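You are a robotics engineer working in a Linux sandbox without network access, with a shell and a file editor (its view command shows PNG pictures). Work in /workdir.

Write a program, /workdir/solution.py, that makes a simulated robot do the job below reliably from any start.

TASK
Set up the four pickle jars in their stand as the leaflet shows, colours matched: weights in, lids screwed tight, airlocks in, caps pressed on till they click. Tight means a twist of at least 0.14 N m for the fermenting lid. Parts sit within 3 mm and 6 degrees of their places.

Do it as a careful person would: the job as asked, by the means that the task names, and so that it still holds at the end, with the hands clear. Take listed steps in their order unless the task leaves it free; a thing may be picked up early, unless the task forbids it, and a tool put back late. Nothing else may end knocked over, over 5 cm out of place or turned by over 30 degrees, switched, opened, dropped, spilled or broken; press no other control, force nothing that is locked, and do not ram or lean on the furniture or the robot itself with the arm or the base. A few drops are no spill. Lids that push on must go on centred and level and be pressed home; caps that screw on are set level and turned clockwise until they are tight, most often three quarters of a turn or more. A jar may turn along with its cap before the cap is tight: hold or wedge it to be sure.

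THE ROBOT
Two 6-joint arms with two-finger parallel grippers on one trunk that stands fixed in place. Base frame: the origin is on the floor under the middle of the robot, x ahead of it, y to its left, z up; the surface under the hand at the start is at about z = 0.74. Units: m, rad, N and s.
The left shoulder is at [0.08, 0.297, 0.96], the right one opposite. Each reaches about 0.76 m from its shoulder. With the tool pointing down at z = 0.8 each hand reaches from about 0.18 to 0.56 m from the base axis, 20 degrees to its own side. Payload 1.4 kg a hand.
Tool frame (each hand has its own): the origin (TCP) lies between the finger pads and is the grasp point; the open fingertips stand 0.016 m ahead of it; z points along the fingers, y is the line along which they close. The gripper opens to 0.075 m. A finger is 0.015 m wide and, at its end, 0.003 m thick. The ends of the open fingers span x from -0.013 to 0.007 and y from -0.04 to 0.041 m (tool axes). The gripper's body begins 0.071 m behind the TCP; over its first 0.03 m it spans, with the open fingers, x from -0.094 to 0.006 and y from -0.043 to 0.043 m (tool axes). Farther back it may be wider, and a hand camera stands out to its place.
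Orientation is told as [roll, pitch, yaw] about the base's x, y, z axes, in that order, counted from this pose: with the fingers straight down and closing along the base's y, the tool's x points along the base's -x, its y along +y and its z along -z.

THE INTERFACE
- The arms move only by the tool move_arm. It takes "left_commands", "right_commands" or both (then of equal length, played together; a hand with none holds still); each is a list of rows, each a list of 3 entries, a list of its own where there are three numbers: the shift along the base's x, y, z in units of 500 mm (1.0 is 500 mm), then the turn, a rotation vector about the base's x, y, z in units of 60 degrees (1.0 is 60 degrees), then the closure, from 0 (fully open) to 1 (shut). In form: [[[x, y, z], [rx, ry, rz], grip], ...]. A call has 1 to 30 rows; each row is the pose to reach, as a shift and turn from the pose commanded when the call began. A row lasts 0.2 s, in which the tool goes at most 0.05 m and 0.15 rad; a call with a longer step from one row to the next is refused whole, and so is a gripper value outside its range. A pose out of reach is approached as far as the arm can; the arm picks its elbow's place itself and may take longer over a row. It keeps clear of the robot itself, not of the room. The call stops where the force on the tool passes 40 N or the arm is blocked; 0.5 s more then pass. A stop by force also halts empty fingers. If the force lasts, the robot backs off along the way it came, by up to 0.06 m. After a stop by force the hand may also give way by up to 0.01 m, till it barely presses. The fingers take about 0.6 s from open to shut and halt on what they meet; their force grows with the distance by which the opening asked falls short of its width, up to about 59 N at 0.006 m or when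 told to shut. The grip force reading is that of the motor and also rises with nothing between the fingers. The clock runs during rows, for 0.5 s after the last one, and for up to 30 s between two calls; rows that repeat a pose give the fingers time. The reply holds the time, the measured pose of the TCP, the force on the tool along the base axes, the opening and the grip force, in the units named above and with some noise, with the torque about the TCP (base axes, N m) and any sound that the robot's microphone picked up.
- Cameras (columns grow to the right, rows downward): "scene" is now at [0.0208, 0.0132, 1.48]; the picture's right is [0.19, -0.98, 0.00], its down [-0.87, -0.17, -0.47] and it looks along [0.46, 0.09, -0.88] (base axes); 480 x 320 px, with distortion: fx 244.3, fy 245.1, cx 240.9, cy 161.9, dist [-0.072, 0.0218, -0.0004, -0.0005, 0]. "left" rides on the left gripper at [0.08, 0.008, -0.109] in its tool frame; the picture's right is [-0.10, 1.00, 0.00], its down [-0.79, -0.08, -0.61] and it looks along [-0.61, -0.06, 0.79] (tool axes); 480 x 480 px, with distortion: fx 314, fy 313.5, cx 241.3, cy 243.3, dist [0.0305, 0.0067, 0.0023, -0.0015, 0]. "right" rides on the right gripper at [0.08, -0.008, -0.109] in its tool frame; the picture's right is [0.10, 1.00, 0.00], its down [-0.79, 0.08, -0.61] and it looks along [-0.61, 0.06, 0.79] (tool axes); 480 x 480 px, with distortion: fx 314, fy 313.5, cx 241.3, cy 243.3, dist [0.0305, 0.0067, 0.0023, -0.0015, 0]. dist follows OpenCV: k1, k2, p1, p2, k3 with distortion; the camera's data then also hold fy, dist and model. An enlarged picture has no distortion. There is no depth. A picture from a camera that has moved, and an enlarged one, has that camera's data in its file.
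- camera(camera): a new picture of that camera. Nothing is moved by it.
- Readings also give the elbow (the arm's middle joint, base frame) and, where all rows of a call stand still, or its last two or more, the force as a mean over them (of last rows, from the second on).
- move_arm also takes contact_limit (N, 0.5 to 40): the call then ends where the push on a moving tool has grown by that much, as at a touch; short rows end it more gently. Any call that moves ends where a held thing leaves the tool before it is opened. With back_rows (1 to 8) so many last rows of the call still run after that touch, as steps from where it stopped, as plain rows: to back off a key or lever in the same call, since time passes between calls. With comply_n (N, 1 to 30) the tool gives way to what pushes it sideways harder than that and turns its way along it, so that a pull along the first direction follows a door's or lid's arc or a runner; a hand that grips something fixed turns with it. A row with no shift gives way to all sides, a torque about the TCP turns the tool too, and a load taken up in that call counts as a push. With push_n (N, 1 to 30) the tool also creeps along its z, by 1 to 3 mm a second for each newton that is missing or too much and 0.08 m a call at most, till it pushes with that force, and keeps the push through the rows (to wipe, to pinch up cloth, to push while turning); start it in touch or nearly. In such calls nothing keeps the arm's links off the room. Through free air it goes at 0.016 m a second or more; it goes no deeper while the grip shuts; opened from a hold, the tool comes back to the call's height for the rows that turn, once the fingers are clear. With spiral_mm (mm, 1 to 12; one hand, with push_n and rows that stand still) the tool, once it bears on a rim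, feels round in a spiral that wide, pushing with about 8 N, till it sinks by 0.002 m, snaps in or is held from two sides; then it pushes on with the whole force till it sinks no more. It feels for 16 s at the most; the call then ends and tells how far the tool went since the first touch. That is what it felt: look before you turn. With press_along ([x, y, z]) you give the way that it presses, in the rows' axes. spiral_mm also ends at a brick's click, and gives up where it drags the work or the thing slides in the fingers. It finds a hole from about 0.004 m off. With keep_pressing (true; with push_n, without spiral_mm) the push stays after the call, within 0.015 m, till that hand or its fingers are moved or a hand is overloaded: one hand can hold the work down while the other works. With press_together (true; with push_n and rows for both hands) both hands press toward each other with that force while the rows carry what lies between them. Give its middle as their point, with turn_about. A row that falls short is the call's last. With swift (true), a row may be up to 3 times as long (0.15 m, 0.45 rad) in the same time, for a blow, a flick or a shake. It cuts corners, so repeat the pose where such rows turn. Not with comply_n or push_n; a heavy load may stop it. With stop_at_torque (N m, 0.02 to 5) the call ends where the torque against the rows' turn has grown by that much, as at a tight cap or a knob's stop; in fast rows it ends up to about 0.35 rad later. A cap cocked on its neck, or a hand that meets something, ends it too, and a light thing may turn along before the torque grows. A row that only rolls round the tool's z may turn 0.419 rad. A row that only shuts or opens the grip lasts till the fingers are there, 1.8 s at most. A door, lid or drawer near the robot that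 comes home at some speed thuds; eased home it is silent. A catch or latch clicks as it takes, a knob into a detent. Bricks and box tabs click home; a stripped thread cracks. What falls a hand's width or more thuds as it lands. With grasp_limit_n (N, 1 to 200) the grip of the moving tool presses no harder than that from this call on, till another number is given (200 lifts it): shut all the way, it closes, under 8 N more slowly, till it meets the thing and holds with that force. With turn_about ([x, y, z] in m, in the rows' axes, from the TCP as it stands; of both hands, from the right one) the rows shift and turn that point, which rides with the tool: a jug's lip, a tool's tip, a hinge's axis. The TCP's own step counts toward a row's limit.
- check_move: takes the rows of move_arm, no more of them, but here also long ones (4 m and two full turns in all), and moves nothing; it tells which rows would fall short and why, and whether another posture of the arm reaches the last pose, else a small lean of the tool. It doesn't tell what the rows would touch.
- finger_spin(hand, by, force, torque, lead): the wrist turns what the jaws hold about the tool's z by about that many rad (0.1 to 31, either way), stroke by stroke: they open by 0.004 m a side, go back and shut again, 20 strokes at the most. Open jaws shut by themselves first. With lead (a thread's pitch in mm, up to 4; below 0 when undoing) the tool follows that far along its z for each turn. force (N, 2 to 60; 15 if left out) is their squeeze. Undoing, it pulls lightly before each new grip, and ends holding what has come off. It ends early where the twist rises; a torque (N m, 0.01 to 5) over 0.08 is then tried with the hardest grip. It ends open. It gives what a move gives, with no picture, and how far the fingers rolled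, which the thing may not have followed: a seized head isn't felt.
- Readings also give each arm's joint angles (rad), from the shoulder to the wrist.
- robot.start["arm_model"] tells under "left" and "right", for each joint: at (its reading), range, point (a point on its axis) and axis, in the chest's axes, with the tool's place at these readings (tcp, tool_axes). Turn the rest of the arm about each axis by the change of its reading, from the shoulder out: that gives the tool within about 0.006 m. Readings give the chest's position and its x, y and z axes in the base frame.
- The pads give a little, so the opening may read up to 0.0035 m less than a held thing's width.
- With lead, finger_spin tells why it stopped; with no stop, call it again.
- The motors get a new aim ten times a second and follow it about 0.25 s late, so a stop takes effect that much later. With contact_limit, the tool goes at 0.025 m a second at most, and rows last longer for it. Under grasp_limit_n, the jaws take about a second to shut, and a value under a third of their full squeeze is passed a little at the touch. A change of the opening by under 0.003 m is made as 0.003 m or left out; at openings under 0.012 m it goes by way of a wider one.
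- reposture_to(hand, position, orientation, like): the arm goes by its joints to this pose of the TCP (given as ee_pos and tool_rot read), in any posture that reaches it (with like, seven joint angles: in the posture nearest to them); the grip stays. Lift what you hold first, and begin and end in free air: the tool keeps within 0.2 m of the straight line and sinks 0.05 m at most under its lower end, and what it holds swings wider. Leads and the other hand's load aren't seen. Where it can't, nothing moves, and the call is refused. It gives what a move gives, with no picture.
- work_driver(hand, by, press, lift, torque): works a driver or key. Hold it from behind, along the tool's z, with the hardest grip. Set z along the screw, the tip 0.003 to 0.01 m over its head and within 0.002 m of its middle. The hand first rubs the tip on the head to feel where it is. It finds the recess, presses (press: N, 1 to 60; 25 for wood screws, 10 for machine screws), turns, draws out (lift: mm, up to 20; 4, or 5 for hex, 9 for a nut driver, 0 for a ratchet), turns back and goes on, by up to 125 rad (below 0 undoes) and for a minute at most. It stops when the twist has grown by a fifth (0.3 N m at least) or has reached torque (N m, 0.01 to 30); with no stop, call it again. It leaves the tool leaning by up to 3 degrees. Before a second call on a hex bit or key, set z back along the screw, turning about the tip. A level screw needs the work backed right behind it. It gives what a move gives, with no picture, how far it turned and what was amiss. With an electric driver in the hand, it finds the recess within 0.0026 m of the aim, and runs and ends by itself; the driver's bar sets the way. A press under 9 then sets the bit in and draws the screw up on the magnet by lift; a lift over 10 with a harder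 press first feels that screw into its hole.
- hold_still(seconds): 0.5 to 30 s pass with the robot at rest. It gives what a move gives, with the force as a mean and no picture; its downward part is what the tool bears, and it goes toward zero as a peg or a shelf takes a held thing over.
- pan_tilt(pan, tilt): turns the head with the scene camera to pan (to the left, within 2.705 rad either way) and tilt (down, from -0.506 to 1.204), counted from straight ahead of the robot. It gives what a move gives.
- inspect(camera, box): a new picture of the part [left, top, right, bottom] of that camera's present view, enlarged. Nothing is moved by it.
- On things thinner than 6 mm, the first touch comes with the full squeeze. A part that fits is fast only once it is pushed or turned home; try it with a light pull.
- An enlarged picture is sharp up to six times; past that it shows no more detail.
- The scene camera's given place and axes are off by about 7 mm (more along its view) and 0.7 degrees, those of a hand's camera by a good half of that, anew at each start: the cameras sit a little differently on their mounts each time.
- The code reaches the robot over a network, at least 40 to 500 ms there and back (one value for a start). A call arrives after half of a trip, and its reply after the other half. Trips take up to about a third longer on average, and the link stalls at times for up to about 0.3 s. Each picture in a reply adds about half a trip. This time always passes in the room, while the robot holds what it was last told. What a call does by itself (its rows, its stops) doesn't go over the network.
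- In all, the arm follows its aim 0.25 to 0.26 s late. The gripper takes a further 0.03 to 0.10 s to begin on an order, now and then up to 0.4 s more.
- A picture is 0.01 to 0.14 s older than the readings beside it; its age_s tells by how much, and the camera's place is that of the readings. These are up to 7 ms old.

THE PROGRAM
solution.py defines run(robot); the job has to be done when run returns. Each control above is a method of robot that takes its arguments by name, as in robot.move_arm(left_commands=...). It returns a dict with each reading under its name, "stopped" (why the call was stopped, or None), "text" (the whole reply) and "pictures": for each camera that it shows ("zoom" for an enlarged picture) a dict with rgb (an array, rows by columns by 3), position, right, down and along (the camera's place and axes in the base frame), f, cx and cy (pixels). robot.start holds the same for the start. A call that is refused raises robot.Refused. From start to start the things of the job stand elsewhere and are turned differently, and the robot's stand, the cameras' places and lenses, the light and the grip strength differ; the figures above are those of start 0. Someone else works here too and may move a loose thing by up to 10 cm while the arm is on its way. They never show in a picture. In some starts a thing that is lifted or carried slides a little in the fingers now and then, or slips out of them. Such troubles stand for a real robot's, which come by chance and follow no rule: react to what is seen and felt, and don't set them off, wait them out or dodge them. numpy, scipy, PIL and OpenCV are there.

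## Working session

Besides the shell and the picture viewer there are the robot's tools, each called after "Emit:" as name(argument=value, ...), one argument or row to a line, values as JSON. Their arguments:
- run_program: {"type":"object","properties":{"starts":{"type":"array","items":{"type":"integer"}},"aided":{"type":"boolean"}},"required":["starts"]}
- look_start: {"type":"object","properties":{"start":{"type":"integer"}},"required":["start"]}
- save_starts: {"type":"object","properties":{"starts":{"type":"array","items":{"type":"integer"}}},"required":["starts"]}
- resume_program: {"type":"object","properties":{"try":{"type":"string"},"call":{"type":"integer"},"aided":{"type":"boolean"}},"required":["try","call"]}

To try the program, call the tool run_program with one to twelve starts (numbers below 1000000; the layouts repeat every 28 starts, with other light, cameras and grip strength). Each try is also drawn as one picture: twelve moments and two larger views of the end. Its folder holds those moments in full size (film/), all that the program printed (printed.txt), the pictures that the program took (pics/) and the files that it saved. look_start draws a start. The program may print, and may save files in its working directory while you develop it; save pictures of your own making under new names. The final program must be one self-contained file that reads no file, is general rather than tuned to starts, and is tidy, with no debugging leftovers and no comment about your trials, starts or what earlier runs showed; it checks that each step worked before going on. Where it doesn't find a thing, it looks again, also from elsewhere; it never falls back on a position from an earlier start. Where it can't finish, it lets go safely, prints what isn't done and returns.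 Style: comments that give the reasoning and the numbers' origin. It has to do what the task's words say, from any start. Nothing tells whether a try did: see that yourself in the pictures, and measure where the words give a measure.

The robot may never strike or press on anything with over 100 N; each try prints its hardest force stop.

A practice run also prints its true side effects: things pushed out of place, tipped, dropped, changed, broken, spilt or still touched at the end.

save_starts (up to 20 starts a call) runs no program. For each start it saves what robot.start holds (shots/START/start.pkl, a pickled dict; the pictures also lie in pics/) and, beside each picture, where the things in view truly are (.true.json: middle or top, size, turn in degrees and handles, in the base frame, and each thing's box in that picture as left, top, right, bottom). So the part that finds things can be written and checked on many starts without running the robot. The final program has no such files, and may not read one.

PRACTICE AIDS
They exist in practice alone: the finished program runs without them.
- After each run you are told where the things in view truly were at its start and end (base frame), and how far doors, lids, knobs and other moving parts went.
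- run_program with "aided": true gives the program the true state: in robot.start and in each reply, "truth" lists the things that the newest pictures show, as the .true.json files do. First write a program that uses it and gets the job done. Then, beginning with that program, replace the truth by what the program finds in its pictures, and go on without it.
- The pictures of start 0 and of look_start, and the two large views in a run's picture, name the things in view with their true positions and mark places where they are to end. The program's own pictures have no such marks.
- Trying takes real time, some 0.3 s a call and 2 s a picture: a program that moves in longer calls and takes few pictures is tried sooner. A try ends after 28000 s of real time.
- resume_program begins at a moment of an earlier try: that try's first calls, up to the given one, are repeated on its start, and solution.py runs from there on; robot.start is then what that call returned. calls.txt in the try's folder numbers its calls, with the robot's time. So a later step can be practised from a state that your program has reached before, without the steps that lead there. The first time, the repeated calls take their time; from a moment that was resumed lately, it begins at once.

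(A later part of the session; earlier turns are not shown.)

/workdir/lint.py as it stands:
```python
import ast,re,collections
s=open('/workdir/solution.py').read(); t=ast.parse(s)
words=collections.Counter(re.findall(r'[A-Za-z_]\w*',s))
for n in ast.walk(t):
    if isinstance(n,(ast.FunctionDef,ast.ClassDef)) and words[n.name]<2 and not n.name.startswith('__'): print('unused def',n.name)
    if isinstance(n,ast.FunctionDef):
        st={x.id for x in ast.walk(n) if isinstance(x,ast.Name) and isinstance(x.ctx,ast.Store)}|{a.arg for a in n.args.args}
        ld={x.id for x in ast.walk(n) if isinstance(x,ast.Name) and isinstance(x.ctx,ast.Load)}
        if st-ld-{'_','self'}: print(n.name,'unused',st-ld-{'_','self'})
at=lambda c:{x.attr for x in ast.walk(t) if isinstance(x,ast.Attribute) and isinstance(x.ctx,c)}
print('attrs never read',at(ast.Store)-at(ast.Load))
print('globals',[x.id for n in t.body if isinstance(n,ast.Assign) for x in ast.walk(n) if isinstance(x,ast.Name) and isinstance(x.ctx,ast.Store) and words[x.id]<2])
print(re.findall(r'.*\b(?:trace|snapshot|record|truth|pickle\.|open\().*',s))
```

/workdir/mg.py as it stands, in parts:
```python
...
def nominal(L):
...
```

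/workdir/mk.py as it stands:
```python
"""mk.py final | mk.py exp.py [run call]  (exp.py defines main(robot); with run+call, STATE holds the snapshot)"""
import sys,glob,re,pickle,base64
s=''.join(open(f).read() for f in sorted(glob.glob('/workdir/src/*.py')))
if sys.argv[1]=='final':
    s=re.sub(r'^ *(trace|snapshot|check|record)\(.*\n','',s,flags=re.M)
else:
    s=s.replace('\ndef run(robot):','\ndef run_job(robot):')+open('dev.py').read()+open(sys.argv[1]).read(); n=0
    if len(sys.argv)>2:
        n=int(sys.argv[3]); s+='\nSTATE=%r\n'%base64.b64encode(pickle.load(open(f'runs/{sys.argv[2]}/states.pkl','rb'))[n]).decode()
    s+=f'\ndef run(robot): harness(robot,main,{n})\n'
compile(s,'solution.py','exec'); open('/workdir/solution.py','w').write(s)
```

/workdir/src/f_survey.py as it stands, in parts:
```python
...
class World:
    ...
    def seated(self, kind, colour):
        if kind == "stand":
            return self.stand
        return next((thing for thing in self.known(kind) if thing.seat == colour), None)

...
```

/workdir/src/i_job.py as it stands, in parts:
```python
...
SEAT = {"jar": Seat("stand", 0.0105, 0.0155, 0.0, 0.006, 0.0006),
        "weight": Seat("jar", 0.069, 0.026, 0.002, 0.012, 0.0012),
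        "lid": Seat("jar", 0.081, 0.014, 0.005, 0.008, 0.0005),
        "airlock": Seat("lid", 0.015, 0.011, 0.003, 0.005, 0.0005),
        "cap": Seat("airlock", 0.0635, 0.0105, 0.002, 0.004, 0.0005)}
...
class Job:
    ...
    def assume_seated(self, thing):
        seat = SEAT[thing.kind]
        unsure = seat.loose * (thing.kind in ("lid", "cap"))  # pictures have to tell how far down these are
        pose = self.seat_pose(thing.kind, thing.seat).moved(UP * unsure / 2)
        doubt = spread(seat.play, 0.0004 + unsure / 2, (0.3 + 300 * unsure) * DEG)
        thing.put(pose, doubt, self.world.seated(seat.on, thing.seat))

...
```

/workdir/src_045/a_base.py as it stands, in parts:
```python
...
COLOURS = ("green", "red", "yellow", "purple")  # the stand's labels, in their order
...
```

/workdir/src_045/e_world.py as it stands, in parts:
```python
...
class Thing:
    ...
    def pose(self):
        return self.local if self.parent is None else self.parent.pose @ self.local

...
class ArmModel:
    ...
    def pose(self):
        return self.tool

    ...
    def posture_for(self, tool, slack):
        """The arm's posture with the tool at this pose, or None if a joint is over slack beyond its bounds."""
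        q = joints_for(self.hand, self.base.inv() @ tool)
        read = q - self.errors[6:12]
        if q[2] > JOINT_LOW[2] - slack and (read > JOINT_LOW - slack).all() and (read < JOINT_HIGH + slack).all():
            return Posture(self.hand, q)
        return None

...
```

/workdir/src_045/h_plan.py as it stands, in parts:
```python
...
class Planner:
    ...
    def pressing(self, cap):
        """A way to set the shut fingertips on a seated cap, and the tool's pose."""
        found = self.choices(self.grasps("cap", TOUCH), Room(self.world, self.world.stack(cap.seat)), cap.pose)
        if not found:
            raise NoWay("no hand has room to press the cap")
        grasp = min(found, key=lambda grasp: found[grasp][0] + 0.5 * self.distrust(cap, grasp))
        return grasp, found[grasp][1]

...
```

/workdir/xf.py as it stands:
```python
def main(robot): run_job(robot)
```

```bash
cd /workdir && sed -n 1,135p src/h_plan.py
```

```text
# ------------------------------------------------------------------------------------------------
# Planning: which hand takes a thing and how, by way of which free places, and along which path.
# ------------------------------------------------------------------------------------------------

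# height: of the grip on the thing; depth: from the fingertip back to the grip; width: what is
# gripped; opening: of the fingers round it; force: of the grip (N); load: the thing's weight (N);
# tilts: the leans (degrees) at which the fingers' sloping edges and the hand stay off thing and table;
# roll: of the hand about its fingers (degrees).
# A jar is held below its neck, a weight by its knob, an airlock below its rim. At 30 N a part stays
# put in the fingers while it is pushed in, and keeps its shape.
Hold = collections.namedtuple("Hold", "height depth width opening force load tilts roll", defaults=[0])
HOLD = {"jar": Hold(0.070, 0.016, 0.056, 0.075, 45, 2.4, range(10, 71, 10)),
        "weight": Hold(0.0185, 0.007, 0.014, 0.032, 30, 0.3, range(10, 56, 5)),
        "lid": Hold(0.0105, 0.008, 0.060, 0.075, 30, 0.1, range(10, 56, 5)),
        "airlock": Hold(0.060, 0.012, 0.030, 0.048, 30, 0.1, range(10, 76, 5)),
        "cap": Hold(0.0095, 0.007, 0.036, 0.052, 30, 0.0, range(10, 56, 5))}
TOUCH = Hold(HEIGHT["cap"], 0.0, 0.0, 0.0, 0, 0.0, range(10, 56, 5))  # the shut fingertips on a cap's top
# How these change for what is hard to reach: the fingers' very ends, higher up, and finer steps of lean. Far out, the
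# camera hangs low; it clears the stand or the rack if a lid is held by its grommet, or if the hand is rolled.
# A rolled hand grips lower, so that its upper finger still meets the thing's side.
STRETCH = {"jar": [dict(height=0.072, depth=0.012, tilts=np.arange(65, 72, 1.5))],
           "weight": [dict(height=0.0195, depth=0.004, tilts=np.arange(49, 59, 1.5)),
                      *(dict(height=0.017, depth=0.005, opening=0.028, tilts=range(53, 66, 2), roll=roll)
                        for roll in (-40, -30, 30, 40))],
           "lid": [dict(height=0.012, depth=0.004, tilts=np.arange(42, 57, 2)),
                   dict(height=0.0215, depth=0.005, width=0.0204, opening=0.038, tilts=np.arange(44, 59, 1.5))],
           "airlock": [dict(height=0.063 if roll else 0.068, depth=depth, tilts=range(71, 81), roll=roll)
                       for roll in (0, -30, 30) for depth in (0.008, 0.004)],
           "cap": [dict(height=0.0105, depth=0.004, tilts=np.arange(42, 57, 2))]}
HEADINGS = sorted(np.r_[-105:106:15, -10, -5, 5, 10] * DEG, key=abs)  # of the lean, from straight out
SIDEWAYS = np.array([0, 10, -10, 20, -20]) * DEG  # about the axis of a thing that lies on its side
NEAR, WIDE = 0.004, 0.015  # m kept from other things: at a grasp, and on the way
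STACK_TOP = {"jar": 0.105, "weight": 0.105, "lid": 0.108, "airlock": 0.18, "cap": 0.185}  # in the stand, over the table
LIFT = 0.03  # a thing is first lifted this far, and looked at
REGRASP = 3.0  # the cost of setting a thing down on the way, against that of awkward poses
# The robot itself: the plate, and the arms' feet on it.
TRUNK = [Block((0, 0), 0, PLATE_CORNER[:2], PLATE_CORNER[2]),
         *(Block(yaw_axis(hand), 0, (0, 0), 1.0, 0.07) for hand in SIDE)]


class Room:
    """All that a hand must keep clear of, but for the things that it is working on."""

    def __init__(self, world, without=(), extra=()):
        table = world.table
        corners = table.middle + (lattice(*np.outer(table.half, (-1, 1)), [0]) @ about(2, table.heading).T)[:, :2]
        # Walls stand 0.04 m beyond the table's right edge, and behind its far one.
        walls = [Block((0.5, np.sort(corners[:, 1])[1] - 1.025), 0, (2, 1), 3.0),
                 Block((np.sort(corners[:, 0])[2] + 1.0, 0), 0, (1, 2), 3.0)]
        self.blocks = [block_of(thing) for thing in world.known() if thing.holder is None and thing not in without]
        self.blocks += [*filter(None, (world.leaflet, world.rack)), *TRUNK, *walls, *extra]
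        self.middle, self.half, self.top, self.radius, self.lean, heading = map(np.array, zip(*(
            (block.middle, block.half, block.top, block.radius, block.lean, block.heading) for block in self.blocks)))
        self.cos, self.sin = np.cos(heading), np.sin(heading)

    def distances(self, points):
        """From each point to the nearest block; negative within."""
        x, y = points[:, :1] - self.middle[:, 0], points[:, 1:2] - self.middle[:, 1]
        u = np.abs(x * self.cos + y * self.sin - self.lean * (points[:, 2:] - TABLE_Z)) - self.half[:, 0]
        v = np.abs(y * self.cos - x * self.sin) - self.half[:, 1]
        flat = np.hypot(np.maximum(u, 0), np.maximum(v, 0)) + np.minimum(np.maximum(u, v), 0) - self.radius
        over = points[:, 2:] - self.top
        return (np.hypot(np.maximum(flat, 0), np.maximum(over, 0)) + np.minimum(np.maximum(flat, over), 0)).min(1)

    def clearance(self, arm, tool, width, load=np.zeros((0, 3)), slack=0.0):
        """How far the hand, and the points of its load, stay from all else; -1 if out of reach."""
        posture = arm.posture_for(tool, slack)
        if posture is None:
            return -1.0
        links = np.vstack([arm.base(posture.points[2:5]), tool([-0.044, 0, -0.12])])
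        hand = np.vstack([BULK[arm.hand], fingers(round(width, 3))])
        lowest = tool(np.vstack([BULK[arm.hand], load]))[:, 2].min()
        distances = self.distances(np.vstack([links, tool(np.vstack([hand, load]))]))
        gap = min(distances[:4].min() - LINK_RADIUS, distances[4:].min(), lowest - TABLE_Z)
        if tool.p[0] < 0.32:  # the robot guards its plate by the readings, which differ from the true pose
            read = Posture(arm.hand, posture.q - arm.deflection(posture.q)).tool(hand)
            gap = min(gap, (np.abs(read) - PLATE_CORNER).max(1).min())
        return gap


@functools.lru_cache(None)
def fingers(width):
    return np.vstack([finger_points(width, side) for side in (1, -1)])


class Grasp:
    """A hand's hold on a round thing. The fingers close square to its axis and lean from it by tilt.
    Only a firm hold is good for fitting; the others just bring a thing to a better place."""

    def __init__(self, arm, kind, tilt, hold, firm=True):
        self.arm, self.kind, self.tilt, self.hold, self.firm = arm, kind, tilt, hold, firm
        self.lowest = TABLE_Z - 0.001  # for the fingertips
        self.point = np.array([0.004, 0, 0.016]) + hold.depth * np.array([-0.3, 0, -0.95])  # up the finger's middle
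        R = leaning(0.0, tilt) @ about(2, hold.roll * DEG)
        self.hand = Pose(UP * hold.height - R @ self.point, R)  # the tool in the thing's frame, at heading 0

    def as_held(self):
        """The same hold, as the thing truly sits in the fingers."""
        held, hand = copy.copy(self), self.arm.held.local.inv()
        held.hand = Pose(R=about(2, np.arctan2(*hand.R[:2, 1]))) @ hand
        held.lowest = TABLE_Z - 0.01  # a thing that has slid up must still be set down; the soft joints give that much
        return held

    def tool(self, pose, heading):
        return Pose(pose.p, (pose.R if is_lying(pose) else EYE) @ about(2, heading)) @ self.hand

    def rise(self, pose):
        """How far above the grasp the fingertips pass over the thing, with 12 mm to spare."""
        top = RADIUS[self.kind] if is_lying(pose) else HEIGHT[self.kind] - self.hold.height
        return top + self.hold.depth + abs(self.hand.R[2, 1]) * self.hold.opening / 2 + 0.012

    def best(self, room, pose):
        """The cost and the tool's pose of the best way to have this hold on a thing at pose."""
        offset = pose.p - yaw_axis(self.arm.hand)
        away = np.pi * (self.tilt < 0) if is_lying(pose) else np.arctan2(offset[1], offset[0])
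        best, slack = (np.inf, None), 0.0 if self.firm else 0.03
        # Close to the robot's plate, a hand only fits if it is square to it.
        for turn in SIDEWAYS if is_lying(pose) else HEADINGS + [-away] * int(pose.p[0] < 0.25):
            tool = self.tool(pose, away + turn)
            # Least awkward: the wrist right over the grip (at 10 degrees), and little sway in it.
            cost = ((np.arccos(-tool.z[2]) - 10 * DEG) / (50 * DEG)) ** 2 + (turn / (70 * DEG)) ** 2
            cost += 0 if self.firm else 2 + 2000 * max(0.007 - self.hold.depth, 0) + abs(self.hold.roll) / 4
            if cost > best[0] or tool(fingers(self.hold.opening))[:, 2].min() < self.lowest:
                continue
            gap = min(room.clearance(self.arm, tool, self.hold.opening, slack=slack), 0.03)
            above = tool.moved(UP * self.rise(pose))
            if gap > NEAR and room.clearance(self.arm, above, self.hold.opening, slack=slack) > NEAR:
                # Near a straight elbow, friction can read as a force that stops the arm, and no reach is left to spare.
                elbow = self.arm.posture_for(tool, slack).q[2]
                cost += (0.007 / gap) ** 2 + (0.4 / (elbow - 0.2)) ** 2
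                cost += 100 * max((0.56 if self.firm else 0.66) - elbow, 0)
                best = min(best, (cost, tool), key=lambda each: each[0])
        return best
```

```bash
cd /workdir && cat mc.py | head -120; ls runs/046_start346; sed -n 1,12p runs/046_start346/calls.txt | cut -c1-300
```

```text
"""planner Monte Carlo with random arm errors and part noise: mc.py SEED0 COUNT [layouts]"""
from mg import *
import fk
def setup(L,seed):
    R,j=nominal(L); rng=np.random.default_rng(seed*100+L); W=j.world
    for a in W.arms.values():
        a.errors[:12]=np.r_[0.004+0.010*rng.normal(),0.003*rng.normal(size=2),np.array([0,-1,0])*DEG+0.4*DEG*rng.normal(size=3),0.5*DEG*rng.normal(size=3),2.5*DEG*rng.normal(size=3)]
        a.errors[18:]=0; a.correct(np.zeros(30))
    for t in W.parts(): t.local=t.local.moved(np.r_[0.0015*rng.normal(size=2),0])
    if seed%2:  # someone moves one loose thing by up to 10 cm
        for _ in range(50):
            t=W.parts()[rng.integers(len(W.parts()))]; d=about(2,rng.uniform(0,7))[:,0]*rng.uniform(0.04,0.1); p=t.pose.p+d
            if not is_lying(t.pose) and Room(W,[t]).distances(p[None])[0]>RADIUS[t.kind]+0.02 and W.table.outside(p)<-0.05 and 0.27<p[0]<0.66: t.local=t.local.moved(d); break
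    return R,j
def job(a):
    fk.make=lambda n:setup(*a)
    try: return f'L{a[0]} s{a[1]}'+fk.trial('')
    except Exception as e: return f'L{a[0]} s{a[1]} !! EXC {e!r}'
if __name__=='__main__':
    from multiprocessing import Pool
    s0,c=int(sys.argv[1]),int(sys.argv[2])
    for l in Pool(2).imap(job,[(L,s) for s in range(s0,s0+c) for L in [int(a) for a in sys.argv[3:]] or range(28)]): print(l,flush=True)
calls.txt
film
film.png
pics
printed.txt
solution.py
1 4.3 s move_arm
2 9.4 s move_arm
3 10.7 s pan_tilt
4 10.9 s camera
5 11.3 s inspect
6 11.6 s inspect
7 11.9 s inspect
8 12.3 s inspect
9 12.6 s inspect
10 12.9 s inspect
11 25.3 s move_arm
12 25.6 s inspect
```

```bash
cd /workdir && cat fk.py | head -90; cat mg.py | head -30
```

```text
"""kinematic fake: tests planning/logic, no vision. fk.py N (saved layout) or RUN (state after begin)"""
from sn import *
import glob
class Fake:
    Refused=RuntimeError
    def __init__(s,start):
        s.start=start; s.r={k:v for k,v in s.start.items() if k!='pictures'}; s.calls=0; s.rows=0; s.goal=None; s.w=0; s.maxpush=0
    def hold_still(s,**k): return dict(s.r,stopped=None,text='')
    def move_arm(s,**k):
        s.calls+=1
        for h in SIDE:
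            rows=k.get(h+'_commands')
            if not rows: continue
            h0=h
            s.rows+=len(rows); a=s.job.world.arms[h]; last=np.zeros(6)
            for r in rows:
                t=np.r_[np.array(r[0])*0.5,np.array(r[1])*60*DEG]
                assert norm((t-last)[:3])<0.05 and norm(rotvec(rot(t[3:])@rot(last[3:]).T))<0.15,(t,last); last=t
            q=s.goal if s.goal is not None else a.q; s.goal=None
            p=Posture(h,q).tool
            s.r[h+'_ee_pos']=p.p; s.r[h+'_tool_rot']=Rotation.from_matrix(p.R@TOOL_DOWN).as_euler('xyz')
            s.r[h+'_width']=s.w if rows[-1][2]==1 else 0.075*(1-rows[-1][2]); s.r[h+'_ft_torque']=[0,0,0.3*(s.job.doubted is not None and s.job.doubted.turned>5.5)]
        return dict(s.r,stopped=None,text='',heard='snap' if s.maxpush>12 else '')
_drive=Arm.drive
def drive(self,path,*a,**k):
    self.world.robot.goal=path[-1]; self.world.robot.maxpush=np.max(k.get('push',0)); _drive(self,path,*a,**k)
Arm.drive=drive
def layout(n):
    T=[]
    for f in glob.glob(f'shots/{n}/pics/*.true.json'):
        for t in json.load(open(f))['things']:
            if not any(u['centre']==t['centre'] for u in T): T.append(t)
    return T
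def make(n):
    if n.isdigit():
        R=Fake(pickle.load(open(f'shots/{n}/start.pkl','rb'))); j=Job(R); W=j.world; R.job=j
        j.park(W.arms.values())
        for k,c,p in truth_scene(layout(n)):
            t=next(t for t in W.things if t.kind==k and t.local is None and (c is None or t.colour==c)); t.put(p,np.zeros((6,6)))
    else:
        run,_,k=n.partition('@'); k=int(k or min(pickle.load(open(f'runs/{run}/states.pkl','rb')))); j=state(run,k); L=log(run)
        R=Fake(next(L[i][2] for i in range(k,0,-1) if 'left_ee_pos' in L[i][2])); j.robot=j.world.robot=R; R.job=j
    for a in j.world.arms.values(): a.slant=0.0
    for t in j.world.things: t.turned=getattr(t,"turned",0.0); t.misses=0; t.set_aside=False
    if j.world.rack and j.world.rack.top>0.765: j.world.rack.top=0.758; k=np.argmin(j.world.rack.half); j.world.rack.half[k]=0.022; j.world.rack.middle[0]+=0.004
    if j.world.leaflet: j.world.leaflet.lean=0.5
    j.look=lambda arm,things,*a,**k:{t:True for t in things}
    j.world.turn_round=lambda *a:False; j.world.through_hand=lambda *a:None
    _take=j.take
    def take(thing,g): R.w=g.hold.width; return _take(thing,g)
    j.take=take
    return R,j
def trial(n):
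    R,j=make(n); t0=time.time(); out=[]
    _app=j.approach; _sd=j.set_down
    def app(t,g,tool): out.append(f"{'s' if t.seat else t.kind[0]}{g.arm.hand[0].upper()}{g.tilt/DEG:.0f}"); return _app(t,g,tool)
    def sd(t,l): out[-1]+="*"; return _sd(t,l)
    j.approach=app; j.set_down=sd
    for kind in SEAT:
        bad=0
        for _ in range(40):
            if not j.open_places(kind) or bad>PATIENCE: break
            try: j.step(kind); j.planner.tried.clear()
            except Mishap as e:
                bad+=3; left=[t.pose.p[:2].round(3) for t in j.world.known(kind) if not t.seat]
                if not left: break
                out.append(f'!! {e} {left}' if bad>PATIENCE else '??'); j.get_clear(); j.park(j.world.arms.values())
    return f"{n} {' '.join(out)} | {R.calls} {R.rows} {round(time.time()-t0)}s"
if __name__=='__main__':
    from multiprocessing import Pool
    for line in Pool(min(8,len(sys.argv)-1)).imap(trial,sys.argv[1:]): print(line)
"""margins (mm of arm-base shift) within which each part of each layout can be gripped; mg.py [layouts]"""
from fk import *
RUNS={int(r.split('start')[1])%28:r[5:] for r in sorted(glob.glob('runs/026_*')+glob.glob('runs/028_*')+glob.glob('runs/030_*'))}
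RUNS[20]='028_start160@76'
def nominal(L):
    run=RUNS[L]
    if L==20: run='028_start160'
    R,j=make(run); W=j.world; T=layout(L); E=[];P=[]
    for t in W.parts():
        x=min(T,key=lambda x:norm(np.array(x['centre'])-t.middle))
        if norm(np.array(x['centre'])-t.middle)<0.035 and x['name'].endswith(t.kind): E.append((t.middle-x['centre'])[:2]); P.append(t.middle[:2]-[0.5,0])
    E,P=np.array(E),np.array(P)
    A=lambda P:np.vstack([np.c_[np.ones(len(P)),0*P[:,0],-P[:,1],P[:,0]],np.c_[0*P[:,0],np.ones(len(P)),P[:,0],P[:,1]]])
    x=np.linalg.lstsq(A(P),np.r_[E[:,0],E[:,1]],rcond=None)[0]
    fix=lambda p:A((p[:2]-[0.5,0])[None])@x
    for t in W.known(): t.local=t.local.moved(-np.r_[fix(t.local.p),0],-UP*x[2])
    for b in (W.rack,W.leaflet,W.table):
        if b: b.middle=b.middle-fix(b.middle); b.heading-=x[2]
    return R,j
def place(j,dx,dy=0):
    for a in j.world.arms.values():
        a.errors[:12]=0; a.errors[18:]=0; a.errors[4]=-DEG; a.errors[0]=dx; a.errors[1]=dy; a.correct(np.zeros(30))
def one(L):
    R,j=nominal(L); W,pl=j.world,j.planner; out=[]
    for t in W.parts():
        room=Room(W,W.parts()); G=pl.all_grasps(t)
        def ok(dx):
            place(j,dx); return any(g.best(room,t.pose)[1] is not None for g in G)
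        for s in (-1,1):
            if not ok(s*0.036):
```

```bash
cd /workdir && python3 mk.py xf.py >/dev/null; cat > /tmp/a.py <<'E'
from mg import *
for L in range(28):
    R,j=nominal(L); W=j.world
    for kind in SEAT:
        free=[t for t in W.things if t.kind==kind]
        for c in COLOURS:
            t=next(t for t in free if t.colour in (None,c) and t.seat is None)
            t.seat=c; j.assume_seated(t); t.fast=True
    out=[]
    for c in COLOURS:
        cap=W.seated('cap',c)
        try:
            g,tool=j.planner.pressing(cap); out.append(f"{g.arm.hand[0]}{g.arm.posture_for(tool,0.1).q[2]:.2f}")
        except Exception as e: out.append(repr(e))
    print(L,W.stand.pose.p[:2].round(2),out,flush=True)
E
timeout 500 python3 - < /tmp/a.py
```

```text
0 [0.46 0.1 ] ['l1.48', 'l1.37', 'l1.30', 'r1.23']
1 [ 0.53 -0.02] ['l1.26', 'l1.15', 'r1.02', 'r1.07']
2 [ 0.54 -0.05] ['l1.14', 'r1.01', 'r1.17', 'r1.21']
3 [ 0.42 -0.08] ['l1.43', 'r1.36', 'r1.51', 'r1.69']
4 [0.49 0.04] ['l1.32', 'l1.19', 'r1.11', 'r1.37']
5 [0.47 0.09] ['l1.31', 'l1.30', 'l1.19', 'r1.23']
6 [ 0.49 -0.14] ['r1.15', 'r1.17', 'r1.44', 'r1.44']
7 [0.43 0.03] ['l1.52', 'l1.31', 'r1.33', 'r1.51']
8 [0.53 0.04] ['l1.22', 'l1.18', 'r1.04', 'r1.19']
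9 [ 0.54 -0.09] ['r1.29', 'r1.29', 'r1.20', 'l1.13']
10 [0.47 0.04] ['l1.34', 'l1.28', 'r1.14', 'r1.32']
11 [ 0.52 -0.03] ['l1.13', 'l1.17', 'r1.20', 'r1.22']
12 [0.51 0.07] ['l1.39', 'l1.18', 'l1.21', 'r1.10']
13 [ 0.48 -0.08] ['l1.28', 'r1.19', 'r1.33', 'r1.37']
14 [ 0.53 -0.06] ['l1.18', 'r0.99', 'r1.13', 'r1.15']
15 [0.47 0.  ] ['l1.39', 'l1.27', 'r1.19', 'r1.29']
16 [ 0.48 -0.01] ['l1.34', 'l1.23', 'r1.16', 'r1.27']
17 [ 0.55 -0.02] ['l1.16', 'l1.07', 'r1.19', 'r1.25']
18 [ 0.4  -0.04] ['l1.51', 'r1.32', 'r1.49', 'r1.68']
19 [ 0.47 -0.02] ['l1.33', 'l1.21', 'r1.25', 'r1.36']
20 [ 0.57 -0.01] ['l1.20', 'l1.10', 'r1.15', 'r1.20']
21 [ 0.48 -0.01] ['l1.43', 'l1.31', 'r1.29', 'r1.39']
22 [0.47 0.04] ['l1.40', 'l1.31', 'l1.11', 'r1.32']
23 [ 0.53 -0.01] ['l1.26', 'l1.16', 'r1.15', 'r1.22']
24 [ 0.42 -0.06] ['l1.36', 'r1.19', 'r1.35', 'r1.52']
25 [ 0.47 -0.11] ['l1.19', 'r1.30', 'r1.39', 'r1.40']
26 [0.46 0.11] ['l1.51', 'l1.40', 'l1.31', 'r1.17']
27 [ 0.52 -0.13] ['l1.07', 'r1.16', 'r1.21', 'r1.32']
```

```bash
cd /workdir && python3 mk.py final && python3 lint.py; awk 'length>121' solution.py; wc solution.py; grep -n -i "trace\|record(\|snapshot\|check(\|open(\|pickle\.\|truth" solution.py; rm -rf src_048; cp -r src src_048; cp solution.py tmp/solution_048.py
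```

```text
attrs never read set()
globals []
['        radius = min(70, 2 * np.sqrt(np.trace((2 * expected + thing.freedom())[:3, :3]) / 2) * picture.f / distance)', '        """Large corrections are not linear, so a first pass only brings an arm\'s model near the truth.']
  2410  15541 127021 solution.py
1063:        radius = min(70, 2 * np.sqrt(np.trace((2 * expected + thing.freedom())[:3, :3]) / 2) * picture.f / distance)
1123:        """Large corrections are not linear, so a first pass only brings an arm's model near the truth.
```

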